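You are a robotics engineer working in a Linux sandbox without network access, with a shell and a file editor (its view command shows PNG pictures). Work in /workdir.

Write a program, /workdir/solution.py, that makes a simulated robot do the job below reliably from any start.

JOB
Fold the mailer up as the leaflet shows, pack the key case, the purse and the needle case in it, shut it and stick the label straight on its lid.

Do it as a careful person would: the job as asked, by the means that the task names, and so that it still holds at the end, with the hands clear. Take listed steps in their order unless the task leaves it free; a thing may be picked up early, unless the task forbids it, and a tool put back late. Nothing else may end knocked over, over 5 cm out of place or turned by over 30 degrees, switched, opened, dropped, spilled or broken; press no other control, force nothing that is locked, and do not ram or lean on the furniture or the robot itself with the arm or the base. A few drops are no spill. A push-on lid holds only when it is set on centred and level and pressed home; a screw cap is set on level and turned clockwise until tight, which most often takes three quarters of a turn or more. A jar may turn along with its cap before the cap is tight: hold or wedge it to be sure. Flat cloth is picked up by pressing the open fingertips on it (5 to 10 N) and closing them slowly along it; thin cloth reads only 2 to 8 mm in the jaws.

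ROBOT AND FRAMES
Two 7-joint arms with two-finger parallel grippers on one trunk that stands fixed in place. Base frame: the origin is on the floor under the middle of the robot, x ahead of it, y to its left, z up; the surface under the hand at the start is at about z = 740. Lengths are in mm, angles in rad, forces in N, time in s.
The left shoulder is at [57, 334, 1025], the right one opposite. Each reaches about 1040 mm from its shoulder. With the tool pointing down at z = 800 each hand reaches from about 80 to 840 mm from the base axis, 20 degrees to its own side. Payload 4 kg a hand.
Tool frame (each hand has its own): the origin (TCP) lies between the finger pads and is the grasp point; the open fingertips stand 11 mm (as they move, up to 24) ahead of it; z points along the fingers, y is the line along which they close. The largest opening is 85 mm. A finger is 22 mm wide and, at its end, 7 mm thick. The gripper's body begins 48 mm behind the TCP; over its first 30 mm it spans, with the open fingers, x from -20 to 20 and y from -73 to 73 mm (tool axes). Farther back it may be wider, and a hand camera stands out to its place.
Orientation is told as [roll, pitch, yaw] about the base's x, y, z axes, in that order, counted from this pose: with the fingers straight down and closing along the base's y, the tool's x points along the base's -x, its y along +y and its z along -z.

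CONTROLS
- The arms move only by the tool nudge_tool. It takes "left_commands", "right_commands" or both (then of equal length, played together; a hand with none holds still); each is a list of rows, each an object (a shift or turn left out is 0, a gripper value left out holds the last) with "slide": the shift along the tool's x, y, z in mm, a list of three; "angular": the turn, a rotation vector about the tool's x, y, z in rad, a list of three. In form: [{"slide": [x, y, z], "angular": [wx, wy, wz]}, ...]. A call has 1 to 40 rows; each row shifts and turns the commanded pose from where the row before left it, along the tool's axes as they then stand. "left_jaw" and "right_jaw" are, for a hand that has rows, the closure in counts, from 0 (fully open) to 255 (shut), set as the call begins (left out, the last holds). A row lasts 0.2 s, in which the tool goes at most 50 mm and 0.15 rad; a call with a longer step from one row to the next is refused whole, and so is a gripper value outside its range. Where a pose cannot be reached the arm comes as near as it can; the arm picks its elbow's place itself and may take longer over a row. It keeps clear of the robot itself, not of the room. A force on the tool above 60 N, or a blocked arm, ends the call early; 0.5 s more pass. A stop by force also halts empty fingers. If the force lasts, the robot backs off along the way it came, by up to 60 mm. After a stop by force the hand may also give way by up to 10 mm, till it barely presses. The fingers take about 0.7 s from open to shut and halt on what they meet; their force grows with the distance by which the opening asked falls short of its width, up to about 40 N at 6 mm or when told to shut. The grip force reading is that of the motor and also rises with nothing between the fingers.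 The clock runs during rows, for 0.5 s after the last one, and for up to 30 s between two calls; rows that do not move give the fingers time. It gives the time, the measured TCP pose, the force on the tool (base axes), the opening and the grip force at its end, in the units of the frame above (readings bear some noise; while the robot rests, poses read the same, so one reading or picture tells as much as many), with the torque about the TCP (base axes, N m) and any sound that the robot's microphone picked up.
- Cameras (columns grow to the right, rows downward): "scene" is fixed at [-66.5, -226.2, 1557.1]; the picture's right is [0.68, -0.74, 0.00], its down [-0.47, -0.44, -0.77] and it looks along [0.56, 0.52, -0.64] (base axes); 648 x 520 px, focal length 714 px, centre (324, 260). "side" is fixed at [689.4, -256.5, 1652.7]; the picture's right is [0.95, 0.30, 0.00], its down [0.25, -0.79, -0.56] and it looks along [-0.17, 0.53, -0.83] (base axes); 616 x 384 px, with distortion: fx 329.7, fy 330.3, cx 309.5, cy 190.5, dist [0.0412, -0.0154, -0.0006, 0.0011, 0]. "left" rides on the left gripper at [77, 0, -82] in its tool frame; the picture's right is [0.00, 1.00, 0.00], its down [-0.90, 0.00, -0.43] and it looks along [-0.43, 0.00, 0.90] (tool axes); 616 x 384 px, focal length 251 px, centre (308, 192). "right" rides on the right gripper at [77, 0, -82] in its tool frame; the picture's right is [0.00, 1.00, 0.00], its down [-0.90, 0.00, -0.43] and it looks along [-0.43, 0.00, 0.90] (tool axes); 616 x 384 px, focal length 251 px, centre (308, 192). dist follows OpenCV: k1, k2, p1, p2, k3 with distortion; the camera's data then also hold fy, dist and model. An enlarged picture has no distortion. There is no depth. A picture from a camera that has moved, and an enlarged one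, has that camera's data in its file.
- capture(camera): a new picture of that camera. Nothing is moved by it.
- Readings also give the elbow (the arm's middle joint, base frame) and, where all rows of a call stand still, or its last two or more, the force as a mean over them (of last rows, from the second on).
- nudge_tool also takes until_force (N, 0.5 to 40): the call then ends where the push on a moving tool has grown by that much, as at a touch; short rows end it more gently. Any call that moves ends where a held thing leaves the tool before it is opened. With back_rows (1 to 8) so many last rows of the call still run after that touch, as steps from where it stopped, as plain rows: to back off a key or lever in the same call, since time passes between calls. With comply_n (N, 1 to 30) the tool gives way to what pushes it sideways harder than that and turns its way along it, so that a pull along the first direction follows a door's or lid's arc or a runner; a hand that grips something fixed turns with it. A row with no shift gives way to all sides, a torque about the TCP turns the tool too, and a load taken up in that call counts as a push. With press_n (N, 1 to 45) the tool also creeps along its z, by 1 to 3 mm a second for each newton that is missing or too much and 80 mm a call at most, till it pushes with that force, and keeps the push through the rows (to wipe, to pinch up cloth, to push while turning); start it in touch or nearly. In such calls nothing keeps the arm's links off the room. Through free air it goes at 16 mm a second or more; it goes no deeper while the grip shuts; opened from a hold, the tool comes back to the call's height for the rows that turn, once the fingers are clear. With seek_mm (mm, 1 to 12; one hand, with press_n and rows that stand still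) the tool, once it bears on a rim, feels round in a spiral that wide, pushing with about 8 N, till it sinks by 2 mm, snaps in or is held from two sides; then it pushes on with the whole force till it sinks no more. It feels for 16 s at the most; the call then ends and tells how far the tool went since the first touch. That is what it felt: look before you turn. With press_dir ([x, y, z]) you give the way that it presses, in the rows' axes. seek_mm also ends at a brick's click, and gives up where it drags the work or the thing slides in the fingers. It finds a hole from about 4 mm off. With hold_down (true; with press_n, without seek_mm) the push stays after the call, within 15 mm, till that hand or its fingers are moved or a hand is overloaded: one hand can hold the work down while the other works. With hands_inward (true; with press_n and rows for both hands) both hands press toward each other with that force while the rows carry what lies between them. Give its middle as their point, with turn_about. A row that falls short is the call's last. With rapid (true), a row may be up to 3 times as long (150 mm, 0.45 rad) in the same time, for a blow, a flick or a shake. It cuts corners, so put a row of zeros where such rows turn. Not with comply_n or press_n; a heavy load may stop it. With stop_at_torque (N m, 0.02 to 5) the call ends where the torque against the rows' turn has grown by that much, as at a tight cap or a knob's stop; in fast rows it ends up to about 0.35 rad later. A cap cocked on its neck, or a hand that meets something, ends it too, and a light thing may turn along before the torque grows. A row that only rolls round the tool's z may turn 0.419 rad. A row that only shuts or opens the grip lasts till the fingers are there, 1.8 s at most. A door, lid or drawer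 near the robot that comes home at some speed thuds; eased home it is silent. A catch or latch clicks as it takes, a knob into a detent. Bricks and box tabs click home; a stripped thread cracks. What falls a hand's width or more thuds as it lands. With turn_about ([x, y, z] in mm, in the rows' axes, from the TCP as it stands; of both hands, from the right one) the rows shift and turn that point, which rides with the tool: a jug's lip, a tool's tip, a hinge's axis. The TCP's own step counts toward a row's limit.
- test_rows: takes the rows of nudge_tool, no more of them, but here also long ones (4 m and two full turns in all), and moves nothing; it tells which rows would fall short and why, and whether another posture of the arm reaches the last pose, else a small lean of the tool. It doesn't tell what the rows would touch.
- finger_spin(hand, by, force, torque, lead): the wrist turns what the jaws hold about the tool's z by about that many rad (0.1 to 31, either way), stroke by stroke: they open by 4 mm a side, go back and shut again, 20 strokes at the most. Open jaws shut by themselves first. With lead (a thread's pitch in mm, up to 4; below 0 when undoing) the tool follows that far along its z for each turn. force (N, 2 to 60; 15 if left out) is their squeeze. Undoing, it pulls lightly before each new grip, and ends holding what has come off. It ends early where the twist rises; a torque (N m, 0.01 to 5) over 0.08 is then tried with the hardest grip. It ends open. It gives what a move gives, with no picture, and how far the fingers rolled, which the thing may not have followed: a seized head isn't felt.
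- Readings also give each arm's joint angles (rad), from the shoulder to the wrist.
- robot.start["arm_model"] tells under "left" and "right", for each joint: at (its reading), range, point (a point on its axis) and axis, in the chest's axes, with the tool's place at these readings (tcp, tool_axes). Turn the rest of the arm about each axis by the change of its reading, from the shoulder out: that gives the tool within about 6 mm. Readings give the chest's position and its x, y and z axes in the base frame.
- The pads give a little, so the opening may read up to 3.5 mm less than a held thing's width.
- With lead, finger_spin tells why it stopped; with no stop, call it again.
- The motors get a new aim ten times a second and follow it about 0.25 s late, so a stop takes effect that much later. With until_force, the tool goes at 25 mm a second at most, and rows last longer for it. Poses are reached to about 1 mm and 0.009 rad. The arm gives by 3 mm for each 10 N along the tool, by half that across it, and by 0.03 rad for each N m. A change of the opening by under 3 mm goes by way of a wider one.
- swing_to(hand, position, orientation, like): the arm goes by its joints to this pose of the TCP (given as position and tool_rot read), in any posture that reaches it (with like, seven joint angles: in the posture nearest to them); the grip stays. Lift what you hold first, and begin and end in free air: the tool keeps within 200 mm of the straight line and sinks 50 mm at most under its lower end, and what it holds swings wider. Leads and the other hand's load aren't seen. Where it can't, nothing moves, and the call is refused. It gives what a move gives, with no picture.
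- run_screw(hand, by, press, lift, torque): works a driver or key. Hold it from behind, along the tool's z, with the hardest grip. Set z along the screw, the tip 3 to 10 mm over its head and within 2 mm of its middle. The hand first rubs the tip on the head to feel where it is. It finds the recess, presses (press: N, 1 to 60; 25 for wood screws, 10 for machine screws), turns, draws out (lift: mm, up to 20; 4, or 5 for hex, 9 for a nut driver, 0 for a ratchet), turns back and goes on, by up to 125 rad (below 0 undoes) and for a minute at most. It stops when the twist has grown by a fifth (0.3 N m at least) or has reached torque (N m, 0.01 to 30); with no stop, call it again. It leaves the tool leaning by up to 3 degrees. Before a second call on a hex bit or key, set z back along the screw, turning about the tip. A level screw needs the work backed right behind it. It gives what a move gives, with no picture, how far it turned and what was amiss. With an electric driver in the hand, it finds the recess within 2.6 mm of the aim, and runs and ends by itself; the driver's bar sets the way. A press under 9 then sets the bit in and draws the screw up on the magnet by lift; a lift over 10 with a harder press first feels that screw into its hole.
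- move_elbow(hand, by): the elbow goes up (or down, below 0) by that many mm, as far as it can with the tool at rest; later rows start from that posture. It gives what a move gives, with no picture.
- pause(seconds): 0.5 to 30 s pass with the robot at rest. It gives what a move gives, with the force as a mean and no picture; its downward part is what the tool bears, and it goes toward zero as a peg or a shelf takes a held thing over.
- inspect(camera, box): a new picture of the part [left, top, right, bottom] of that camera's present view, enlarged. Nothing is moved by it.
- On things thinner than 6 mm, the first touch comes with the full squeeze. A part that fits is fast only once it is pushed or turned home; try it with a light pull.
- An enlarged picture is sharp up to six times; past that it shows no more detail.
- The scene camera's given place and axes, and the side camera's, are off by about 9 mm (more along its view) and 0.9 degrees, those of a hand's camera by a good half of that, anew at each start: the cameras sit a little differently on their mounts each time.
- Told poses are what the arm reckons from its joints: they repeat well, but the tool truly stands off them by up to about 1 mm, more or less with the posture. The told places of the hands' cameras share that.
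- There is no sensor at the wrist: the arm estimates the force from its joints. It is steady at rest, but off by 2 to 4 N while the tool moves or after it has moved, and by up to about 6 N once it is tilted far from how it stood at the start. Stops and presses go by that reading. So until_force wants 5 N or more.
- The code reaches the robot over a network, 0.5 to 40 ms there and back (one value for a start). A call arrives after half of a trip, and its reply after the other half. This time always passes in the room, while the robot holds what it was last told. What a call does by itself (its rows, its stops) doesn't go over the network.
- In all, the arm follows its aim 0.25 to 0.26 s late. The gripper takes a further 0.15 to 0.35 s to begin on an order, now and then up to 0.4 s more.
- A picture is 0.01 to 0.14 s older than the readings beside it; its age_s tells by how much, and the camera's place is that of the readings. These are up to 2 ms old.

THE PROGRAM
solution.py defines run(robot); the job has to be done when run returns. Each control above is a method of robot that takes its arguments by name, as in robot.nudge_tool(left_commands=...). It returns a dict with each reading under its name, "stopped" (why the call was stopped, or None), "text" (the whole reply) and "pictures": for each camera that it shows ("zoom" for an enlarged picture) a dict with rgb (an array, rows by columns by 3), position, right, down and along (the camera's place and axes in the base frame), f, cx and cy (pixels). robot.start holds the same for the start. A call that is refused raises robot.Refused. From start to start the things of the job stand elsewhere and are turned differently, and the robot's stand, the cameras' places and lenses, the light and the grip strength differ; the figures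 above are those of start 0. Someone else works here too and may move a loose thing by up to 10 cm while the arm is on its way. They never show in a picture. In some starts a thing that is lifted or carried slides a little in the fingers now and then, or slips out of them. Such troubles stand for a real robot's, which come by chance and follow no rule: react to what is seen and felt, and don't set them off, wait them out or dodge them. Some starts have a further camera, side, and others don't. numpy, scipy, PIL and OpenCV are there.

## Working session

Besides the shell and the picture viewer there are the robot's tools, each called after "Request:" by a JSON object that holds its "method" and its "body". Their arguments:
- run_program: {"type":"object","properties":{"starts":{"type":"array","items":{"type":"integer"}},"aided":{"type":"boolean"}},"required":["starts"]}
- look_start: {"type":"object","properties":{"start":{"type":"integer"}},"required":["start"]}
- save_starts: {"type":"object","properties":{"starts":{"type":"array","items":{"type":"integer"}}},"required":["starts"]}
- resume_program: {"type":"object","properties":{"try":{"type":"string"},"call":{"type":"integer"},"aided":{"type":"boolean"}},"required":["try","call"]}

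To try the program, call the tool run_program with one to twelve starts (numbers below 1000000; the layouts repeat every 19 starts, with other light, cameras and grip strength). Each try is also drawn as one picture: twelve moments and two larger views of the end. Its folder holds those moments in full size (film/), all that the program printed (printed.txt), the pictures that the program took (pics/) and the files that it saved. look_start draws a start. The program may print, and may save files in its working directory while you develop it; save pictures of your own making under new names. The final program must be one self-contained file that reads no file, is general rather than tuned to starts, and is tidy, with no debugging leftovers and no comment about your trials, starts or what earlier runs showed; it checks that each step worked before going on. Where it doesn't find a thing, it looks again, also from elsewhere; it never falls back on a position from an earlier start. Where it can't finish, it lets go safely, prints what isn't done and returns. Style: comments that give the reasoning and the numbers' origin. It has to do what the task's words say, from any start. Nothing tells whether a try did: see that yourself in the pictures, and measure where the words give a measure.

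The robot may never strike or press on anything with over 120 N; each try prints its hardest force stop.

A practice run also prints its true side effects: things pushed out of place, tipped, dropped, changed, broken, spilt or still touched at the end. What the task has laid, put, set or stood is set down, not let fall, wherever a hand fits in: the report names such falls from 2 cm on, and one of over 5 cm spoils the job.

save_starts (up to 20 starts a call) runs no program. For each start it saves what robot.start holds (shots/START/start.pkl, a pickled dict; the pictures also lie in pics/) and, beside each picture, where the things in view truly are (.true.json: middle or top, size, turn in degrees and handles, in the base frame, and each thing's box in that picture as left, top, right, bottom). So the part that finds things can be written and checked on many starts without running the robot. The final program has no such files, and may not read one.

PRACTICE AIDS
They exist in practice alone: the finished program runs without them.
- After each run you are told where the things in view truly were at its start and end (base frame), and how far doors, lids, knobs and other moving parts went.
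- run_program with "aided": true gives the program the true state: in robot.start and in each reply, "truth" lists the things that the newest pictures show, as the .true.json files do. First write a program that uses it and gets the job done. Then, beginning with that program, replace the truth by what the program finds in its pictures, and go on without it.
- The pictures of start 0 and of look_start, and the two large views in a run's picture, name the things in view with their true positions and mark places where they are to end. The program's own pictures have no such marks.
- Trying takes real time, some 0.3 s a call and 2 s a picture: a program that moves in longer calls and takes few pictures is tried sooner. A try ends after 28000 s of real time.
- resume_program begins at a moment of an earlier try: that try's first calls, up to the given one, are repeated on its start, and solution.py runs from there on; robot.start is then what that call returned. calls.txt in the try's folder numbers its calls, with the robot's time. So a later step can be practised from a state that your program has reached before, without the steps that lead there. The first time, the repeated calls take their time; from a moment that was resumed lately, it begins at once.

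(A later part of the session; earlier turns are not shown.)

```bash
                    self.set_elbow(hand, inward=200)
            commands = {hand + '_commands': (rows[hand] + [{'slide': [0, 0, 0]}] * wait)[first:last] for hand in paths}
            reply = self.note(self.robot.nudge_tool(**commands, **options))
            short = re.search(r'.*short by.*', reply['text'])
            stopped = reply['stopped'] or (short and short[0])
            if stopped:
                row = re.search(r'row (\d+)', stopped)
                leg = legs[min(first + int(row[1]), len(legs)) - 1] if row else legs[-1]
                return stopped, {hand: path[min(leg, len(path) - 1):] for hand, path in paths.items()}
        return None, {hand: path[-1:] for hand, path in paths.items()}

    def move(self, paths, speed=200.0, spin_rate=None, jaws=None, wait=0, loaded=False, **options):
        """Moves hands along {hand: [poses]}. Gives why the move was stopped, or None.

        `jaws` is {hand: opening}; `wait` adds rows that stand still. The arm is soft, so a hand that bears
        on something (`loaded`) lags behind its aim, and the next move has to go on from the aim.
        """
        options.update({hand + '_jaw': jaw_counts(opening) for hand, opening in (jaws or {}).items()})
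        self.ahead = {hand: [np.asarray(pose, float) for pose in path] for hand, path in paths.items()}
        nearest = np.inf
        for _ in range(40):
            count = max(map(len, self.ahead.values()))
            stopped, self.ahead = self.play(self.ahead, speed, spin_rate, wait, not loaded, options)
            miss = 0.0
            for hand, path in self.ahead.items():
                now = self.pose(hand, path[0][5])
                off = np.linalg.norm((now - path[0]) * (1, 1, 1, 2, 2, 2))   # a degree counts as 2 mm
                self.aim[hand] = now if stopped or 'press_n' in options or (off > 2 and not loaded) else path[0]
                miss = max(miss, off)
            if stopped and 'short by' in stopped:
                # At the edge of its reach the arm keeps heading for a pose while it still gets nearer to it.
                # Poses out there lie in free air, where coming within 25 mm will do.
                if miss < nearest - 3 or max(map(len, self.ahead.values())) < count:
                    nearest = miss
                elif miss > 25:
                    return stopped
                elif count == 1:
                    return None
                else:
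                    self.ahead, nearest = {hand: path[1:] or path for hand, path in self.ahead.items()}, np.inf
            elif stopped and 'left the tool' in stopped:
                # Card that merely lay against both fingers counts as held. Real loads are checked by the callers.
                wait //= 2
            else:
                break
        return stopped

    def go(self, paths, **options):
        """A move that has to get through."""
        stopped = self.move(paths, **options)
        if stopped:
            raise Failed(f'a move was stopped ({stopped})')

    def press(self, hand, newtons, path=None, wait=3, **options):
        """Pushes straight down, where the hand is or along a path."""
        down = axes_of(self.aim[hand]).T @ vec(0, 0, -1)
        self.move({hand: path or [self.aim[hand]]}, wait=wait, press_n=newtons, press_dir=down.tolist(), **options)

    def wait(self, seconds):
        self.note(self.robot.pause(seconds=seconds))

    def set_elbow(self, hand, inward=70):
        """The elbow drifts sideways as the wrist turns and stays there, where it may bar the other arm.

        This takes it back up, or, if `elbow_out` is set and it has drifted outward, down to that angle.
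        """
        line = unit(wrist_of(self.pose(hand)) - SHOULDER[hand])
        outward = SIDE[hand] * unit(np.cross(line, [0, 0, 1]))
        upward = SIDE[hand] * np.cross(outward, line)
        out, up = np.array([outward, upward]) @ (self.reading[hand + '_elbow'] - SHOULDER[hand])
        if self.elbow_out[hand] and out > 30:
            by = (np.hypot(out, up) * cosd(self.elbow_out[hand]) - up) * upward[2]
        else:
            by = 0 if -inward < out < 70 else 300   # 300 is more than it can rise
        if abs(by) > 25:
            self.note(self.robot.move_elbow(hand=hand, by=float(by)))

    def unflip(self, hand):
        """A wrist that has gone through its straight position soon meets a joint's limit; this turns it back.

        It is done high up and with the hand nearly along the forearm, where the swing hardly moves the fingers.
        """
        joints, here = self.reading[hand + '_joint angles'], self.aim[hand]
        if joints[5] > 0 and abs(joints[4]) < 1.5:
            return
        bearing = {'left': 20, 'right': 35}[hand]
        ahead = vec(cosd(bearing), sind(bearing))
        high, over = np.r_[SHOULDER[hand][:2] + 630 * ahead, TABLE + 445, -55 * ahead], at_least(here, TABLE + 300)
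        posture = [SIDE[hand] * float(np.radians(bearing)), 0.2, 0, 1.6, 0, 0.4, 0]   # elbow up, wrist bent down
        self.move({hand: [over, np.r_[high, here[5]]]}, speed=240)
        for attempt in attempts(f'the {hand} wrist could not be turned back', 6):
            # swing_to may find no way to one pose and yet find one to its neighbour.
            goal = raised(np.r_[high, bearing + (0, 30, -30)[attempt % 3]], 15 * attempt)
            angles = Rotation.from_matrix(axes_of(goal) @ TOLD_AXES).as_euler('xyz')
            with contextlib.suppress(self.robot.Refused):
                self.note(self.robot.swing_to(hand=hand, position=tcp_of(goal).tolist(),
                                              orientation=angles.tolist(), like=posture))
                break
        self.aim[hand] = self.pose(hand, goal[5])
        self.go({hand: [np.r_[over[:5], goal[5]]]}, speed=240)
E
cat > src/b_model.py <<'E'


# ------------------------------------------------------------------------------------------------ the things

def rectangle(u0, u1, v0, v1):
    return [(u0, v0), (u1, v0), (u1, v1), (u0, v1)]


def both_sides(points):
    return points + [(-u, v) for u, v in points[::-1]]


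# The sizes below are measured on the things themselves; where they lie is always taken from pictures.
# Length, width and height of what is to be packed, the longest first, since they are stacked.
ITEMS = {'key case': (95, 48, 17), 'purse': (76, 52, 18), 'needle case': (70, 40, 16)}
# The 92 mm label lies on top of its feeder and juts out by 23 mm. Outlines count from the label's middle.
LABEL, LABEL_HEIGHT = rectangle(-46, 46, -46, 46), 75.0
FEEDER, FEEDER_ROOM = rectangle(-60, 60, -23, 96), rectangle(-80, 80, -60, 116)


def item_outline(name, margin=0):
    u, v = vec(*ITEMS[name][:2]) / 2 + margin
    return rectangle(-u, u, -v, v)


# The flat blank: u runs to the right and v toward the lid, from the middle of the bottom.
# For each panel: the panel it hangs on, a point of its crease, the way it points, and its outline.
CARD = 3.0   # the board's thickness; its creases lie at half of that
PANELS = {
    'bottom': (None, None, None, both_sides([(98.2, -61.4), (98.2, 61.4)])),
    'front': ('bottom', (0, -61.4), (0, -1), both_sides(
        [(0.1, -119.5), (7.8, -122.7), (11, -130.5), (95, -130.5), (95, -61.4)])),
    'back': ('bottom', (0, 61.4), (0, 1), both_sides([(95, 61.4), (95, 130.2)])),
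    'lid': ('back', (0, 130.2), (0, 1), both_sides([(87, 130.2), (87, 249.6)])),
    'flap': ('lid', (0, 249.6), (0, 1), both_sides(
        [(82.5, 249.6), (82.5, 289), (79.5, 300), (71.5, 308.5), (60, 311.5)])),
}
# These come in pairs and are given for the right side. Outer wall, top and inner wall make up a side's "strip".
EAR = [(95, 65), (148.5, 65), (152.5, 69), (152.5, 113.5), (127.5, 127), (95, 128.3)]
SIDE_PANELS = {
    'outer': ('bottom', 98.2, [(98.2, -63.5), (167.3, -63.5), (167.3, 63.5), (98.2, 63.5)]),
    'top': ('outer', 167.3, [(167.3, -59.5), (174.1, -59.5), (174.1, 59.5), (167.3, 59.5)]),
    'inner': ('top', 174.1, [(174.1, -59.5), (242, -56.5), (242, -44), (245, -44), (245, -22), (242, -22),
                             (242, 22), (245, 22), (245, 44), (242, 44), (242, 56.5), (174.1, 59.5)]),
    'front ear': ('front', 95, [(u, -v) for u, v in EAR[::-1]]),
    'back ear': ('back', 95, EAR),
    'wing': ('lid', 87, [(87, 132), (103, 136), (125, 151), (140, 167), (149, 184), (149, 224), (87, 246)]),
}
PANELS.update({
    f'{side} {name}': (parent if parent in PANELS else f'{side} {parent}', (s * crease, 0), (s, 0),
                       [(s * u, v) for u, v in outline][::s])
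    for side, s in SIDE.items() for name, (parent, crease, outline) in SIDE_PANELS.items()})
BLANK = [panel[3] for panel in PANELS.values()]

# The lines of that drawing by which the hands are placed.
SIDE_CREASE, EAR_CREASE, WING_CREASE = (SIDE_PANELS[name][1] for name in ('outer', 'back ear', 'wing'))
END_CREASE, LID_CREASE, FLAP_CREASE = (PANELS[name][1][1] for name in ('back', 'lid', 'flap'))
FRONT_EDGE, FLAP_EDGE, STRIP_EDGE = -130.5, 311.5, 242.0
END = {'front': -1, 'back': 1}


def panel_frames(angles):
    """For each panel, the turn and shift that take its flat outline to its folded place."""
    frames = {'bottom': (np.eye(3), vec(0, 0, CARD / 2))}
    for name, (parent, point, way, _) in PANELS.items():
        if parent:
            fold = turn(np.radians(angles.get(name, 0.0)) * vec(way[1], -way[0], 0))
            axes, shift = frames[parent]
            point = vec(*point, 0)
            frames[name] = axes @ fold, shift + axes @ (point - fold @ point)
    return frames


def along_outline(outline, spacing):
    """Points along an anticlockwise outline, and the outward direction at each."""
    corners = np.array([(u, v, 0) for u, v in outline], float)
    points, outward = [], []
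    for a, b in zip(corners, np.roll(corners, -1, 0)):
        count = int(round(np.linalg.norm(b - a) / spacing))
        points += [a + (b - a) * (i + 0.5) / count for i in range(count)]
        outward += [np.cross(unit(b - a), [0, 0, 1])] * count
    return np.array(points), np.array(outward)


def flat_map():
    """The number of the panel at each mm of the flat blank, -1 beside it; the middle is at 320, 320."""
    numbers = np.full((640, 640), -1, np.int16)
    for k, outline in enumerate(BLANK):
        cv2.fillPoly(numbers, [np.int32((np.array(outline) + 320) * 16)], k, shift=4)
    return numbers


FLAT_MAP = flat_map()
RIMS = [along_outline(outline, 6) for outline in BLANK]
RIM_PANEL = np.concatenate([np.full(len(points), k) for k, (points, _) in enumerate(RIMS)])
RIM_POINTS, RIM_OUTWARD = (np.vstack(part) for part in zip(*RIMS))


class Mailer(Place):
    """Where the mailer is believed to lie and how far each crease is folded."""

    def __init__(self, x, y, yaw):
        super().__init__(x, y, yaw)
        self.angles = {name: 0.0 for name in PANELS if name != 'bottom'}

    def changed(self, x=0, y=0, yaw=0, **angles):
        """A copy that is shifted and turned by so much, and has these creases set."""
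        other = Mailer(self.centre[0] + x, self.centre[1] + y, self.yaw + yaw)
        other.angles = {**self.angles, **angles}
        return other

    def become(self, other):
        self.centre, self.yaw, self.angles = other.centre, other.yaw, other.angles

    def tilt(self):
        """How far the lid leans from upright toward the front; 90 is shut."""
        return self.angles['back'] + self.angles['lid'] - 90

    def frames(self):
        axes, shifts = (np.array(part) for part in zip(*panel_frames(self.angles).values()))
        return turn_z(self.yaw) @ axes, self.point(shifts)

    def rim(self):
        """Points along the panels' edges and creases, in the robot's frame."""
        axes, shifts = self.frames()
        return np.einsum('nij,nj->ni', axes[RIM_PANEL], RIM_POINTS) + shifts[RIM_PANEL]

    def first_met(self, eye, points):
        """The number of the first panel on the sight line through each point, -1 for none."""
        nearest, met = np.full(len(points), np.inf), np.full(len(points), -1)
        for k, (axes, shift) in enumerate(zip(*self.frames())):
            origin, rays = (eye - shift) @ axes, (points - eye) @ axes
            reach = -origin[2] / np.where(rays[:, 2] == 0, 1e-9, rays[:, 2])
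            u, v = np.clip(origin[:2] + reach[:, None] * rays[:, :2] + 320.5, 0, 639).astype(int).T
            hit = (reach > 0) & (reach < nearest) & (FLAT_MAP[v, u] == k)
            nearest[hit], met[hit] = reach[hit], k
        return met

    def seen_edges(self, eye):
        """The rim points that show as edges from `eye`.

        Gives their numbers, the shift from the middle of the board to its outline, the direction across each
        edge, and whether more card lies behind it. Left out are hidden edges, those that are seen nearly end on,
        and those before card that lies within 20 degrees of their own panel and so is shaded alike.
        """
        axes, points = self.frames()[0], self.rim()
        normal, outward = axes[RIM_PANEL, :, 2], np.einsum('nij,nj->ni', axes[RIM_PANEL], RIM_OUTWARD)
        across = np.cross(points - eye, np.cross(normal, outward))
        size = np.linalg.norm(across, axis=1)
        across *= (np.where(dot(across, outward) < 0, -1, 1) / size)[:, None]
        distance = np.linalg.norm(points - eye, axis=1)
        behind = self.first_met(eye, points + across * (2.5 + 0.01 * distance)[:, None])   # 2.5 mm and 2.5 pixels out
        alike = (behind >= 0) & (np.abs(dot(axes[behind, :, 2], normal)) > cosd(20))
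        shown = (self.first_met(eye, points - 2 * outward) == RIM_PANEL) & ~alike & (size > 0.4 * distance)
        shift = normal * (np.sign(dot(normal, across)) * CARD / 2)[:, None]
        return np.flatnonzero(shown), shift[shown], across[shown], behind[shown] >= 0
E
cat > src/c_vision.py <<'E'


# ------------------------------------------------------------------------------------------------ pictures

# A hand's camera in tool axes, as described: its place, and its right, down and viewing directions as columns.
CAMERA_AT, CAMERA_AXES = vec(77, 0, -82), np.array([[0, -0.903, -0.43], [1, 0, 0], [0, -0.43, 0.903]])
# Maps of the table cover all that the arms reach. Their rows go with y, their columns with x.
CELL = 4.0
GRID = np.stack(np.meshgrid(np.arange(120, 1080, CELL), np.arange(-480, 960, CELL)), -1)
FINE = 1.5        # the cell of the maps on which an item is placed for gripping
CLIPPED = 248     # above this a colour channel may be saturated


def grid_round(point, radius, cell):
    steps = np.arange(-radius, radius, cell)
    return np.stack(np.meshgrid(point[0] + steps, point[1] + steps), -1)


def cell_of(grid):
    return grid[0, 1, 0] - grid[0, 0, 0]


def ramp(value, low, high):
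    return np.clip((value - low) / (high - low), 0, 1)


def disc(radius):
    return cv2.getStructuringElement(cv2.MORPH_ELLIPSE, (2 * radius + 1,) * 2)


class Camera:
    """What has been learnt about a hand's camera: how it sits on its mount, and the table's colour in it."""

    def __init__(self):
        self.mount = np.zeros(6)   # shift and turn, in its own axes
        self.table = None


class View:
    """A picture whose colours are lightness, warmth (red over blue) and greenness.

    They are logarithms less the table's, which cancels the light, the camera's cast and most of the shading.
    """

    def __init__(self, picture, camera, opening):
        self.camera, self.f, self.middle = camera, picture['f'], vec(picture['cx'], picture['cy']) - 0.5
        self.told_place = vec(*picture['position'])
        self.told_axes = np.array([picture[k] for k in ('right', 'down', 'along')], float).T
        red, green, blue = np.moveaxis(np.log(picture['rgb'].astype(np.float32) + 8), -1, 0)   # 8 tames dark grain
        # A bright camera clips the card's red; on card, red lies as far above green as green above blue.
        red = np.where(picture['rgb'][..., 0] > CLIPPED, np.maximum(red, 2 * green - blue), red)
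        colours = np.dstack([np.minimum(np.minimum(red, green), blue), red - blue, green - (red + blue) / 2])
        colours = cv2.GaussianBlur(colours, (0, 0), 0.7)
        self.shown = self.beside_fingers(colours.shape[:2], opening)
        if camera.table is None:
            # Table and card fill most of the area before the arms, and the table is the cooler of the two.
            area = (np.abs(GRID - (600, 300)) < (200, 330)).all(-1) & (self.from_above(self.shown, 0) > 0.99)
            sample = self.from_above(colours, 0)[area]
            camera.table = np.median(sample[sample[:, 1] < np.percentile(sample[:, 1], 45)], 0)
        self.colours = colours - camera.table

    def beside_fingers(self, shape, opening):
        """1 where the hand's own fingers and their links, two prisms a side, are not in the picture."""
        shown, y, z = np.ones(shape, np.uint8), opening / 2, TIP - shortening(opening)
        finger = 11, [(y, z), (y + 13, z), (y + 13, z - 45), (y, z - 45)]
        links = 15, [(y, z - 38), (y + 30, z - 42), (66, -62), (66, -80), (0, -80), (0, -52)]
        for s, (half, outline) in itertools.product((-1, 1), (finger, links)):
            corners = np.array([(x, s * a, b) for x in (-half, half) for a, b in outline])
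            pixels = self.pixels(self.told_place + (corners - CAMERA_AT) @ CAMERA_AXES @ self.told_axes.T)
            cv2.fillConvexPoly(shown, cv2.convexHull(np.int32(pixels)), 0)
        # Till the mount is known, its 5 mm of error may shift the fingers by 10 pixels more.
        return np.float32(cv2.erode(shown, disc(6 if self.camera.mount.any() else 16)))

    def eye(self):
        return self.told_place + self.told_axes @ self.camera.mount[:3]

    def pixels(self, points):
        local = (points - self.eye()) @ (self.told_axes @ turn(np.radians(self.camera.mount[3:])))
        return self.middle + self.f * local[..., :2] / np.maximum(local[..., 2:], 1e-3)

    def sample(self, image, pixels):
        return cv2.remap(np.float32(image), np.float32(np.clip(pixels, -1e4, 1e4)), None, cv2.INTER_LINEAR)

    def from_above(self, image, height, grid=GRID):
        """The image laid out on a level plane so high over the table."""
        return self.sample(image, self.pixels(np.dstack([grid, np.full(grid.shape[:2], TABLE + height)])))

    def across(self, points, across, reach):
        """Colours on short lines across edges, a pixel apart; where they are in sight; and the lines' directions."""
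        at = self.pixels(points)
        normal = self.pixels(points + across) - at
        normal /= np.linalg.norm(normal, axis=1, keepdims=True) + 1e-9
        lines = at[:, None] + np.arange(-reach, reach + 1)[:, None] * normal[:, None]
        return self.sample(self.colours, lines), self.sample(self.shown, lines) > 0.99, normal


def is_card(colours):
    # Card is 0.55 warmer than the table; red leather is as warm, but lacks 0.3 of green.
    return ramp(colours[..., 1], 0.18, 0.38) * ramp(colours[..., 2], -0.2, -0.1)


def is_item(name, colours):
    """1 on the red key case, the green purse or the blue needle case: from half way between table and item on."""
    warm, green = colours[..., 1], colours[..., 2]
    return {'key case': np.minimum(ramp(-green, 0.06, 0.18), ramp(warm, 0.2, 0.4)),
            'purse': ramp(green, 0.1, 0.22),
            'needle case': ramp(-warm, 0.16, 0.32)}[name]


def paper_contrast(colours):
    """Above 0 on white paper, below on the dark feeder. Wood and card, over 0.3 warmer than the table, give 0."""
    return np.clip(colours[..., 0], -0.5, 0.4) * (1 - ramp(colours[..., 1], 0.2, 0.35))


# ------------------------------------------------------------------------------------------------ fitting models

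def strongest(response):
    """For each line, the offset of its strongest response, to a part of a pixel, and that response.

    Of two alike, the one nearer to the middle wins.
    """
    reach = response.shape[1] // 2
    rows = np.arange(len(response))
    best = 1 + (response - 0.15 * (np.arange(-reach, reach + 1) / reach) ** 2)[:, 1:-1].argmax(1)
    before, peak, after = (response[rows, best + k] for k in (-1, 0, 1))
    part = np.clip((after - before) / np.maximum(2 * (2 * peak - before - after), 1e-3), -0.5, 0.5)
    return best - reach + part, peak


def settle(numbers, spread, apply, project, match, reaches):
    """Adjusts a model's numbers till its edges lie on those in the pictures, by robust least squares.

    `spread` is how far off each number may be. apply(numbers) sets the model, and project() gives its points'
    pixels. match(reach) looks so many pixels to either side of the edges; for the points in sight it gives
    their numbers, their edges' normals, how far off the real edges lie, and weights.
    """
    first, spread = np.array(numbers, float), np.asarray(spread, float)
    numbers = first.copy()
    for reach in reaches:
        apply(numbers)
        index, normal, miss, weight = match(reach)
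        base, slopes = project()[index], []
        for step in 0.01 * np.eye(len(numbers)):
            apply(numbers + step)
            slopes.append(dot(project()[index] - base, normal) / 0.01)
        slopes, change = np.array(slopes), np.zeros(len(numbers))
        for scale in np.geomspace(reach / 2, 0.7, 6):   # what counts as a stray edge narrows to 0.7 pixels
            weighted = slopes * weight / (1 + ((change @ slopes - miss) / scale) ** 2) ** 2
            change = np.linalg.solve(weighted @ slopes.T + np.diag(spread ** -2.0),
                                     weighted @ miss + (first - numbers) / spread ** 2)
        numbers += change
    apply(numbers)


def card_edges(mailer, view, reach):
    """How well an edge of card shows at each offset across each of the mailer's edges in sight.

    Against the table card stands out by its warmth, against other card only by its shading.
    """
    index, shift, across, on_card = mailer.seen_edges(view.eye())
    colours, shown, normal = view.across(mailer.rim()[index] + shift, across, reach + 2)
    inside, outside = (colours[:, :-4] + colours[:, 1:-3]) / 2, (colours[:, 3:-1] + colours[:, 4:]) / 2
    shown = shown[:, :-4] & shown[:, 4:]
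    light, warm, _ = np.moveaxis(inside - outside, -1, 0)
    step = np.maximum(warm / 0.45, np.where(on_card[:, None], np.abs(light) / 0.35 * is_card(outside), light / 0.9))
    return index, normal, np.tanh(np.maximum(step, 0)) * is_card(colours[:, :-4]) * shown, colours, shown, on_card


def fit_mailer(mailer, views, loose, cameras=(), reaches=(8, 5, 3, 2)):
    """Fits the mailer, and the mounts of any `cameras`. `loose` is {'place' or a crease: how far off it may be}."""
    creases = [name for name in loose if name != 'place']

    def apply(numbers):
        mailer.centre[:2], mailer.yaw = numbers[:2], numbers[2]
        mailer.angles.update(zip(creases, numbers[3:]))
        for camera, mount in zip(cameras, numbers[3 + len(creases):].reshape(-1, 6)):
            camera.mount = mount.copy()

    def match(reach):
        parts = []
        for k, view in enumerate(views):
            index, normal, response, _, _, on_card = card_edges(mailer, view, reach + 1)
            miss, strength = strongest(response)
            weight = ramp(strength, 0.25, 0.6) * np.where(on_card, 0.3, 1)   # on card it may be a shadow's edge
            parts.append((index + k * len(RIM_PANEL), normal, miss, weight))
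        return [np.concatenate(part) for part in zip(*parts)]

    numbers = np.r_[mailer.centre[:2], mailer.yaw, [mailer.angles[name] for name in creases],
                    np.ravel([camera.mount for camera in cameras])]
    # A mount is said to be off by about 5 mm, more along its view, and by half a degree.
    place, mount = loose['place'], [3, 3, 6, 0.4, 0.4, 0.4]
    spread = [place, place, place / 2] + [loose[name] for name in creases] + mount * len(cameras)
    settle(numbers, spread, apply, lambda: np.vstack([view.pixels(mailer.rim()) for view in views]), match, reaches)


def agreement(mailer, views, reach=2):
    """A score for each edge in sight: up to 1 if it shows, below 0 if it is missing or there is table for card."""
    scores = []
    for view in views:
        _, _, response, colours, shown, on_card = card_edges(mailer, view, reach)
        inside = colours[:, 0]
        missing = is_card(inside) * np.where(on_card, 0.3, 0.5)
        table = (1 - ramp(inside[:, 1], 0.1, 0.25)) * ramp(inside[:, 0], -1.2, -0.8)   # the dark other hand isn't
        scores.append((response.max(1) - missing - table)[shown.all(1)])
    return np.concatenate(scores)


def quality(mailer, views):
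    """The mean score: 0.2 to 0.5 for a folded box, about 0.1 for the flat blank, -1 for bare table."""
    scores = agreement(mailer, views)
    return scores.mean() if len(scores) else -1.0


def fit_best(mailer, views, guesses, loose, reach=4):
    """Fits the mailer as it is believed to be and the three guesses that agree best, and keeps the best fit."""
    guesses = [mailer] + guesses
    scores = np.array([np.inf] + [agreement(guess, views, reach).sum() for guess in guesses[1:]])
    rims, fits = np.array([guess.rim()[::10] for guess in guesses]), []
    for _ in range(4):
        k = scores.argmax()
        scores[np.linalg.norm(rims - rims[k], axis=2).max(1) < 8] = -np.inf   # these would end in the same fit
        fits.append(guesses[k].changed())
        fit_mailer(fits[-1], views, loose, reaches=(2 * reach, 5, 3, 2))
    mailer.become(max(fits, key=lambda fit: agreement(fit, views).sum()))


def fit_crease(mailer, views, name, low, high, loose):
    """Finds how far a crease is folded, anywhere from low to high, while the `loose` parts give a little."""
    guesses = [mailer.changed(**{name: angle}) for angle in np.arange(low, high + 1, 2.0)]
    fit_best(mailer, views, guesses, {**loose, name: 4})
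    return mailer.angles[name]


def fit_shifted(mailer, views, loose):
    """Finds a mailer that has slid by up to 21 mm and 12 degrees, or, failing that, been moved by 10 cm and 32."""
    def near(count, step, turns, turn_step):
        return [mailer.changed(step * x, step * y, turn_step * yaw) for yaw in range(-turns, turns + 1)
                for x, y in itertools.product(range(-count, count + 1), repeat=2)]
    fit_best(mailer, views, near(3, 7, 3, 4), loose)
    if quality(mailer, views) < 0.12:
        fit_best(mailer, views, near(6, 16, 4, 8), {**loose, 'place': 10}, reach=9)
        fit_best(mailer, views, near(2, 7, 2, 4), loose)


def fit_lid(mailer, views):
    """Finds how far the lid is down and the flap folded, and whether the wings are in or have sprung out."""
    loose = {'place': 3, 'lid': 4, 'flap': 4}
    fit_shifted(mailer, views, loose)
    # Inside the walls the wings stand at 87 degrees. Once the lid lifts them out, they rest at 0.65 * (96 - 12).
    states = [(lid, 87.0) for lid in range(24, 93, 4)] + [(lid, 55.0) for lid in range(8, 27, 4)]
    fit_best(mailer, views, [mailer.changed(lid=lid, flap=flap, **{'left wing': wing, 'right wing': wing})
                             for lid, wing in states for flap in range(10, 91, 6)], loose)


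def fit_label(place, views, loose=10.0, slack=0.01, droop=0.0):
    """Fits the label's outline to the pictures; gives the share of its edge that shows there.

    `loose` is how far off its place may be, `slack` its height; a held one hangs down by about `droop` degrees.
    """
    rim, outward = along_outline(LABEL, 3)
    shape = np.zeros(2)   # its slope, and how much larger white paper looks than it is

    def apply(numbers):
        place.centre, place.yaw, shape[:] = numbers[:3].copy(), numbers[3], numbers[4:]

    def outline():
        return place.point((rim + shape[1] * outward) @ turn([np.radians(shape[0]), 0, 0]))

    def match(reach):
        parts = []
        for k, view in enumerate(views):
            colours, shown, normal = view.across(outline(), place.way(outward), reach + 2)
            # Paper is brighter than all round it. Undoing the logarithm keeps blur from shifting the edge.
            light = np.exp(colours[..., 0])
            step = (light[:, :-2] - light[:, 2:]) / light.max(1, keepdims=True) * shown[:, :-2] * shown[:, 2:]
            miss, strength = strongest(step * 2.5)
            parts.append((np.arange(len(rim)) + k * len(rim), normal, miss, ramp(strength, 0.1, 0.3)))
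        return [np.concatenate(part) for part in zip(*parts)]

    settle(np.r_[place.centre, place.yaw, droop, 0], [loose, loose, slack, loose, 0.01 + droop / 6, 1], apply,
           lambda: np.vstack([view.pixels(outline()) for view in views]), match, (10, 6, 3, 2))
    _, _, miss, weight = match(3)
    return np.mean(weight * (np.abs(miss) < 1.5))


# ------------------------------------------------------------------------------------------------ searching the table

def mosaic(views, measure, height, grid=GRID):
    """A measure of the colours as a map, and where any view shows it. Steep views count most: they see no sides."""
    total = count = 0.0
    for view in views:
        eye = view.eye()
        weight = np.cos(np.arctan2(np.linalg.norm(grid - eye[:2], axis=-1), eye[2] - TABLE - height)) ** 8
        total = total + weight * view.from_above(measure(view.colours) * view.shown, height, grid)
        count = count + weight * view.from_above(view.shown, height, grid)
    return total / np.maximum(count, 1e-9), count > 0


def stamp(outlines, yaw, radius, cell=CELL):
    """Outlines, turned by yaw, filled on a square whose middle is their origin."""
    half = int(radius / cell)
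    image = np.zeros((2 * half + 1,) * 2, np.uint8)
    for outline in outlines:
        cv2.fillPoly(image, [np.int32((np.array(outline) @ turn_z(yaw)[:2, :2].T / cell + half) * 16)], 1, shift=4)
    return image


def covered(place, outlines):
    """The cells of the table's map under outlines given in a place's frame."""
    cells = np.zeros(GRID.shape[:2], np.uint8)
    for outline in outlines:
        corners = place.point([(u, v, 0) for u, v in outline])[:, :2]
        cv2.fillPoly(cells, [np.int32((corners - GRID[0, 0]) / CELL * 16)], 1, shift=4)
    return cells > 0


def against_ring(inside, width):
    """A pattern that gives the mean inside a shape less the mean on a ring round it: 1 for a perfect match."""
    ring = cv2.dilate(inside, disc(width)) - inside
    return inside / inside.sum() - ring / ring.sum()


def best_match(image, pattern, yaws, height=0.0, grid=GRID):
    """How well pattern(yaw) fits the map at best, and where."""
    best = -np.inf, None
    for yaw in yaws:
        scores = cv2.filter2D(np.float32(image), -1, np.float32(pattern(yaw)), borderType=cv2.BORDER_CONSTANT)
        row, column = np.unravel_index(scores.argmax(), scores.shape)
        if scores[row, column] > best[0]:
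            best = scores[row, column], Place(*grid[row, column], yaw, TABLE + height)
    return best


def find_blank(views):
    """The flat blank, wherever it lies in the views, or None."""
    card, seen = mosaic(views, is_card, CARD)
    score, place = best_match((card - 0.5) * seen, lambda yaw: against_ring(stamp(BLANK, yaw, 350), 5),
                              range(-180, 180, 3))
    if score < 0.45:   # less than about half of it matches
        return None
    mailer = Mailer(*place.centre[:2], place.yaw)
    fit_mailer(mailer, views, {'place': 20})
    return mailer


def item_map(name, views, grid, level):
    """Where an item's colour shows on the plane of its top, if it lies so high over the table."""
    return mosaic(views, lambda colours: is_item(name, colours), level + ITEMS[name][2], grid)[0]


def find_item(name, views, grid=GRID, level=0.0):
    """Where an item lies, or None: the patch of its colour that has its size."""
    cell = cell_of(grid)
    colour = cv2.morphologyEx(item_map(name, views, grid, level), cv2.MORPH_CLOSE, disc(int(6 / cell)))   # seams, zip

    def pattern(yaw):
        return against_ring(stamp([item_outline(name)], yaw, 75, cell), int(np.ceil(9 / cell)))
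    _, place = best_match(colour, pattern, range(-90, 90, 10), 0, grid)
    score, place = best_match(colour, pattern, place.yaw + np.arange(-8, 9, 2), 0, grid)
    return place if score > 0.4 else None


def find_label(views, grid=GRID):
    """The label on its feeder, or None: a white square with the dark feeder behind and beside it."""
    cell = cell_of(grid)
    light, _ = mosaic(views, paper_contrast, LABEL_HEIGHT, grid)
    light = cv2.morphologyEx(light, cv2.MORPH_CLOSE, disc(int(5 / cell)))   # wipes out the print

    def pattern(yaw):
        label, whole = stamp([LABEL], yaw, 120, cell), stamp([FEEDER, LABEL], yaw, 120, cell)
        feeder, ring = whole - label, cv2.dilate(whole, disc(int(12 / cell))) - whole
        return (against_ring(label, int(12 / cell)) + ring / ring.sum() - feeder / feeder.sum()) / 2
    # The label juts out toward the robot within 45 degrees, or no hand could take it.
    _, place = best_match(light, pattern, range(-132, -47, 6), LABEL_HEIGHT, grid)
    nearest = min(views, key=lambda view: np.linalg.norm(view.eye() - place.centre))
    return place if fit_label(place, [nearest]) > 0.4 else None


def bare_table(view):
    """1 where the picture shows the bare table: large, smooth patches of its colour, lit or in shadow."""
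    soft = cv2.GaussianBlur(view.colours, (0, 0), 1.0)
    slope = np.hypot(*np.gradient(soft, axis=(0, 1))).max(-1)
    even = (slope < 0.03) & (np.abs(soft[..., 1]) < 0.18) & (np.abs(soft[..., 2]) < 0.07) & (soft[..., 0] > -1)
    even &= soft[..., 0] + view.camera.table[0] < np.log(CLIPPED + 8)   # not white paper that dazzles the camera
    count, patches = cv2.connectedComponents(np.uint8(even & (view.shown > 0)), connectivity=4)
    size = np.bincount(patches.ravel(), minlength=count)
    light, warm = (np.bincount(patches.ravel(), view.colours[..., k].ravel(), count) / np.maximum(size, 1)
                   for k in (0, 1))
    good = (size > 1500) & (np.abs(light) < 0.4) & (warm < 0.08)
    good[0] = False
    return cv2.dilate(cv2.morphologyEx(np.uint8(good[patches]), cv2.MORPH_CLOSE, disc(2)), disc(2))


def obstacles(views, mailer, items, label):
    """The cells taken by things that are no part of the job, and the x of the table's near edge.

    A cell is free if some camera saw the table, the blank or an item there.
    """
    votes = np.sum([view.from_above(bare_table(view), 0) for view in views], 0)
    # The floor may pass for the table in one view, but only at the edge do all of them begin to see it.
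    share = votes[np.abs(GRID[:, 0, 1] - 300) < 450].mean(0)
    edge = GRID[0, np.argmax(share[4:] - share[:-4]), 0] + 4
    loose = covered(mailer, BLANK)
    for name, item in items.items():
        loose |= covered(item, [item_outline(name, 15)])
    free = (votes > 0.5) | (cv2.dilate(np.uint8(loose), disc(3)) > 0)
    free |= GRID[..., 0] < edge + 16   # the table's edging and the air before it
    blocked = cv2.morphologyEx(np.uint8(~free), cv2.MORPH_OPEN, disc(3)) > 0   # slivers are the edges of shadows
    return blocked & ~covered(label, [FEEDER_ROOM]), edge
E
cat > src/d_poses.py <<'E'


# ------------------------------------------------------------------------------------------------ poses for folding

# These are in the mailer's frame: x is u, y is v, and z counts from the table. `s` is -1 on the left, 1 on the right.

def on_panel(angles, name, u, v):
    """A point of a panel's outer face, and the way into the box from it."""
    axes, shift = panel_frames(angles)[name]
    return axes @ vec(u, v, -CARD / 2) + shift, axes[:, 2]


# Inside corners of the blank: between the ears and the strips, and beside the flap.
# A fingertip in each of two opposite ones holds it as in a cage, without squeezing it edge to edge.
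CAGES = [{hand: (s * 152.5, -63.5), OTHER[hand]: (-s * u, v)}
         for u, v in ((152.5, 63.5), (82.5, FLAP_CREASE)) for s in (1, -1) for hand in HANDS]


def in_corner(corner, spin, play, z):
    half = np.abs(turn_z(spin)[:2, :2]) @ TIP_CORNERS[3, :2]
    return np.r_[corner + np.sign(corner) * (half + play), z, 0, 0, spin]


def round_side_crease(s, radius, angle):
    return vec(s * (SIDE_CREASE + radius * cosd(angle)), 0, CARD / 2 + radius * sind(angle))


HOOK = 70   # with this opening the upper finger passes over the strip


def hook_path(s, *steps):
    """The lower finger of a hand that leans out by 45 degrees, as a hook under a strip, at (radius, angle) each."""
    return [finger_at(round_side_crease(s, *step), HOOK, leaning(s * 45, 0), (s, 0, 0)) for step in steps]


def roll_pose(s, curl, opening):
    """The inner finger bears on the inner wall, curled so far past upright; the outer one backs the outer wall.

    The 6.8 mm top, on the 70.6 mm high outer wall, takes half of the curl. The hand comes upright as the wall
    goes down, and the fingertips stay 33 mm over the table, where the palm is still clear of the fold.
    """
    lean = np.interp(curl, (45, 90, 120, 155), (50, 30, 15, 0))
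    crease = vec(SIDE_CREASE - 6.8 * sind(curl / 2), 70.6 + 6.8 * cosd(curl / 2))
    face = crease + CARD / 2 * vec(cosd(curl), sind(curl))
    u = SIDE_CREASE + 2 - opening * cosd(lean)
    z = face[1] + (face[0] - u) * cosd(curl) / sind(curl) if curl < 160 else 0
    hold = leaning(s * lean, np.interp(lean, (30, 50), (20, 8)))
    return finger_at(vec(s * u, 0, max(z, 33)), opening, hold, (-s, 0, 0))


def lid_angles(back, tilt, **more):
    """The creases with the lid tilted so far from upright toward the front."""
    return {'back': back, 'lid': 90 - back + tilt, **more}


def wing_pose(side, back, tilt, fold):
    """Pinching a wing over its upper edge, 42 mm from its crease and about 20 deep, with the camera inward."""
    s, name = SIDE[side], side + ' wing'
    axes, shift = panel_frames(lid_angles(back, tilt, **{name: fold}))[name]
    x, z = axes @ vec(-s, 0, 0), axes @ vec(0, -1, 0)
    tip = axes @ vec(s * (WING_CREASE + 42), LID_CREASE + 84, 0) + shift
    return pose_from(tip - TIP * z, np.stack([x, np.cross(z, x), z], 1), 90)


SPAN = 62     # the opening with which one finger bears on the flap and the other on the lid
TUCK_U = -15  # left of the thumb notch and away from the right hand


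def tuck_pose(back, tilt, fold):
    """The front finger on the flap. The hand leans forward as far as keeps the rear finger just on the lid.

    As the flap sinks behind the front wall, the finger slides up from 48 to 31 mm below the crease to stay over it.
    """
    reach = np.interp(tilt + fold, (125, 162, 178), (48, 43, 31))
    point, _ = on_panel(lid_angles(back, tilt, flap=fold), 'flap', TUCK_U, FLAP_CREASE + reach)
    rise = (reach + CARD / 2 * np.tan(np.radians(fold / 2))) * sind(fold)
    lean = max(0.0, np.degrees(np.arcsin(rise / SPAN)) + tilt - 90)
    # Till the flap is level it meets the finger's outer edge, 6.5 mm from the inner one.
    point = point + vec(0, np.interp(tilt + fold, (80, 100), (6.5, 0)), 0)
    return finger_at(point, SPAN, (0, -lean, 180), (0, -1, 0))


def lid_pose(back, tilt, reach, lean):
    """The rear finger on the lid, so far from its crease."""
    point, _ = on_panel(lid_angles(back, tilt), 'lid', TUCK_U, LID_CREASE + reach)
    return finger_at(point, SPAN, (0, -lean, 180), (0, 1, 0))


# ------------------------------------------------------------------------------------------------ poses for taking

PITCH = 20.0    # the hand comes down to the label at this angle, to pass over what stands before the feeder
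BEND = -15.3    # the label bends a third of the way in from its front edge
PINCH = vec(-32.5, -33, 0.8)   # the fingertips, 13 mm in from its left and its front edge


def label_pose(roll, askew):
    """In the label's frame: the level hand, `askew` to its side, with the left front corner bent up by `roll`.

    It only peels from the corner, so the 22 mm pads keep within the left third, also when they come askew.
    """
    axes = turn_z(askew) @ turn([np.radians(-2), 0, 0]) @ np.array([[-1., 0, 0], [0, 0, 1], [0, 1, 0]]).T
    tip = PINCH - (0.3 * max(askew, 0), 0, 0)
    return swung(pose_from(tip - TIP * axes[:, 2], axes, 180), vec(0, BEND, 0.5), (-roll, 0, 0))


LEAN = 25   # an item is taken with the hand leaning along it, so that in the box the wrist is clear of the upright lid


def astride(point, spin, lean):
    """The pose for taking an item across its width, with the hand leaning away from the camera's side."""
    return vec(*point[:2], TABLE + 2, -lean * cosd(spin), -lean * sind(spin), spin)


def grips(item, lean):
    """The two ways round for the left hand to take an item, the easier first.

    The wrist is most at ease half stretched, and the last joint can't turn the camera past the arm's own base.
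    """
    x, y, _ = SHOULDER['left'] - item.centre
    outward = np.degrees(np.arctan2(y, x)) % 360 - 180

    def effort(pose):
        return (abs(stretch('left', pose) - MID_STRETCH) + 100 * strain('left', pose, raised(pose, 100))
                + 8 * max(0, abs(pose[5] - outward) - 140))
    spins = outward + wrap(item.yaw + vec(0, 180) - outward)
    return sorted((astride(item.centre, spin, lean) for spin in spins), key=effort)
E
cat > src/e_plan.py <<'E'


# ------------------------------------------------------------------------------------------------ planning

def filling(*outlines):
    """Points 8 mm apart that fill the outlines."""
    cells = stamp(outlines, 0, 480, 8)
    v, u = (np.array(np.nonzero(cells)) - len(cells) // 2) * 8.0
    return np.c_[u, v, 0 * u]


# What the hands sweep round the mailer while they fold it, worked out from their poses and the gripper's shape:
# LOW is under 30 mm (the items' height), MID under 85 (the feeder's), HIGH under 130.
LOW = filling(*BLANK, rectangle(-255, 255, -120, 118), rectangle(0, 328, -24, 24), rectangle(-22, 22, 0, 352))
MID = filling(rectangle(-320, 298, -200, 120), [(130, 120), (275, 120), (235, 192), (130, 192)],
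              rectangle(0, 382, -24, 24), rectangle(-70, 82, 0, 358))
HIGH = filling(rectangle(-360, 402, -60, 100), rectangle(0, 322, -210, 212), rectangle(-22, 22, 0, 422))
# The same for the flat blank with the fingers that steer it, for the left wall, and for the folded box.
FLAT = filling(*BLANK, rectangle(-215, 215, -90, 90))
LEFT_WALL = filling(rectangle(-328, 0, -24, 24), rectangle(-255, 0, -70, 70), rectangle(-170, 105, -130, 110))
BOX = filling(rectangle(-105, 115, -68, 68))

CAGE_TIPS = np.array([[in_corner(cage[hand], 0, 2, 0)[:3] for hand in HANDS] for cage in CAGES])
# The left hand's poses that come nearest to the limits of its reach: at the front wall, the flap and the back wall.
FAR_AND_NEAR = [(-25, -143, 0, 0, 0, 90), (0, 337, 53, 0, -5, 90), (30, 176, 40, 0, 26, 90)]


def distances(cells):
    """A field: for each cell of the map, the mm to the nearest of the given ones; below 0 inside them."""
    cells = np.uint8(cells)
    return CELL * (cv2.distanceTransform(1 - cells, cv2.DIST_L2, 5) - cv2.distanceTransform(cells, cv2.DIST_L2, 5))


def cells_under(place, points):
    """The rows and columns of the map under points given in a place's frame."""
    column, row = np.int32((place.point(points)[:, :2] - GRID[0, 0]) / CELL + 0.5).T
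    return np.clip(row, 0, GRID.shape[0] - 1), np.clip(column, 0, GRID.shape[1] - 1)


def gap(field, place, points):
    return field[cells_under(place, points)].min()


def crowding(field, place, points, margin=15):
    """A cost that is 0 with the margin kept, and 1 with 8 mm of it lost."""
    return excess(margin, gap(field, place, points), 8)


def swept_field(*sweeps):
    """The distances from what is swept: (place, points) each."""
    cells = np.zeros(GRID.shape[:2], bool)
    for place, points in sweeps:
        cells[cells_under(place, points)] = True
    return distances(cells)


def item_fields(items):
    return {name: distances(covered(item, [item_outline(name)])) for name, item in items.items()}


class Room:
    """Chooses places and paths on the table that keep clear of what has to stay where it is.

    Each choice is the least of a sum of costs, scaled so that 1 is a small drawback, like an item to be moved.
    The ranges searched are those in which the arms reach every pose; yaw -90 has the front wall facing the robot.
    """

    def __init__(self, blocked, edge, label):
        self.edge = edge
        self.feeder = distances(covered(label, [FEEDER, LABEL]))
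        self.others = distances(blocked)
        self.solid = np.minimum(self.feeder, self.others)

    def folding_place(self, items):
        """The heights of the other things are not known, so the higher a hand passes over one, the less it counts."""
        fields = item_fields(items).values()
        nearest = np.clip(self.edge + 55, 435, 470)   # the bottom has to lie on the table

        def cost(place):
            x, y, _ = place.centre
            return (((x - 455) / 18) ** 2 + ((y - 275) / 45) ** 2 + ((place.yaw + 92) / 8) ** 2
                    + strain('left', *map(place.out, FAR_AND_NEAR))
                    + 2 * crowding(self.solid, place, LOW) + crowding(self.feeder, place, MID, 8)
                    + 0.1 * crowding(self.others, place, MID, 8) + 0.04 * crowding(self.others, place, HIGH, 8)
                    + 0.7 * sum(gap(field, place, LOW) < 20 for field in fields))
        return min((Place(x, y, yaw) for x in np.arange(nearest, max(466, nearest + 1), 6)
                    for y in range(225, 351, 6) for yaw in range(-106, -89, 4)), key=cost)

    def packing_place(self):
        """Where the left hand has room to lean out at its wall, and the right one still reaches its wing."""
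        wing, left_side = wing_pose('right', 84, -6, 96), HIGH[HIGH[:, 0] < 0]

        def cost(place):
            return (np.sum((place.centre[:2] - (510, 235)) ** 2) / 30 ** 2 + ((place.yaw + 93) / 8) ** 2
                    + strain('right', place.out(wing)) + crowding(self.solid, place, LEFT_WALL)
                    + crowding(self.others, place, left_side))
        return min((Place(x, y, yaw) for x in range(480, 521, 5) for y in range(200, 291, 5)
                    for yaw in range(-102, -89, 4)), key=cost)

    def shutting_place(self, yaw):
        """To lower the lid the hands lean toward the robot, for which the elbows leave room only 600 mm out."""
        return min((Place(600, y, yaw) for y in range(200, 321, 5)),
                   key=lambda place: ((place.centre[1] - 235) / 40) ** 2 + crowding(self.solid, place, BOX, 25))

    def cage_costs(self, place):
        """For each cage, how badly it suits there.

        The fingers have to be on the table and within reach, and the hands more beside than behind each other,
        or the arms would meet.
        """
        tips = place.point(CAGE_TIPS)
        between = tips[:, 0] - tips[:, 1]
        stretches = np.linalg.norm(tips + vec(0, 0, WRIST + 50) - [SHOULDER[hand] for hand in HANDS], axis=-1)
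        return ((stretch_cost(stretches) + excess(self.edge + 15, tips[..., 0], 8)).sum(1)
                + excess(0.6, between[:, 1] / np.linalg.norm(between, axis=1), 0.05))

    def drag_path(self, here, goal, items):
        """Places for the blank, 20 mm or 5 degrees apart: the cheapest chain within 96 mm of the straight way."""
        fields, body = item_fields(items).values(), FLAT[::3]
        angle = wrap(goal.yaw - here.yaw)
        count = 2 + int(max(abs(angle) / 5, np.linalg.norm(goal.centre - here.centre) / 20))
        asides = np.array(list(itertools.product(range(-96, 97, 16), repeat=2)))
        swerve = np.sum((asides[:, None] - asides) ** 2, -1) / 30 ** 2

        def cost(place):
            return (crowding(self.solid, place, body, 20) + excess(max(self.edge + 55, 340), place.centre[0], 8)
                    + 0.2 * sum(gap(field, place, body) < 20 for field in fields))
        totals, paths = np.where(asides.any(1), np.inf, 0), [[]] * len(asides)
        before = self.cage_costs(here)[None]
        for part in np.arange(1, count + 1) / count:
            centre = here.centre + part * (goal.centre - here.centre)
            places = [Place(*centre[:2] + aside, here.yaw + part * angle) for aside in asides]
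            cages = np.array([self.cage_costs(place) for place in places])
            onward = totals + swerve + np.maximum(cages[:, None], before).min(-1)   # one cage serves a whole step
            paths = [paths[k] + [place] for k, place in zip(onward.argmin(1), places)]
            totals, before = onward.min(1) + [cost(place) for place in places], cages
        return paths[len(asides) // 2]

    def spot_for(self, name, items, swept):
        """A near place for an item, before the left arm, that is clear of the sweeps and easy to take it from."""
        body = filling(item_outline(name))
        others = np.min([field for other, field in item_fields(items).items() if other != name], 0)

        def cost(spot):
            # Beside it the open fingers need 25 mm and some play, and the hand above them 70 from anything tall.
            return (np.sum((spot.centre - items[name].centre) ** 2) / 150 ** 2 + crowding(swept, spot, body, 35)
                    + crowding(others, spot, body, 40) + crowding(self.solid, spot, body, 70)
                    + strain('left', *(raised(astride(spot.centre, 90, lean), 60) for lean in (0, LEAN))))
        return min((Place(x, y, 90) for x in np.arange(max(self.edge + 60, 380), 720, 15)
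                    for y in range(500, 780, 15)), key=cost)

    def label_heading(self, label, mailer):
        """The angle to the label's side at which the level right hand has the most room to take it."""
        near = np.minimum(distances(covered(mailer, [rectangle(-100, 100, -65, 65)])), self.others)
        fingers, arm = filling(rectangle(-25, 25, -150, 0)), filling(rectangle(-45, 45, -280, -150))

        def cost(askew):
            taking = Place(*label.point((-32, -33, 0))[:2], label.yaw + askew)
            laying = Place(*mailer.point((-12, -33, 0))[:2], mailer.yaw + askew)
            # It comes most easily 15 degrees from the right, and at the lid its wrist has to stay within reach.
            return (((taking.yaw + 75) / 40) ** 2 + ((laying.yaw + 75) / 25) ** 2
                    + max(0, apart(laying.point((0, -290, 0)), SHOULDER['right']) - 675)
                    + crowding(near, taking, fingers) + 0.1 * crowding(self.others, taking, arm))
        return min(range(-20, 41, 5), key=cost)
E
```

```text
(no output)
```

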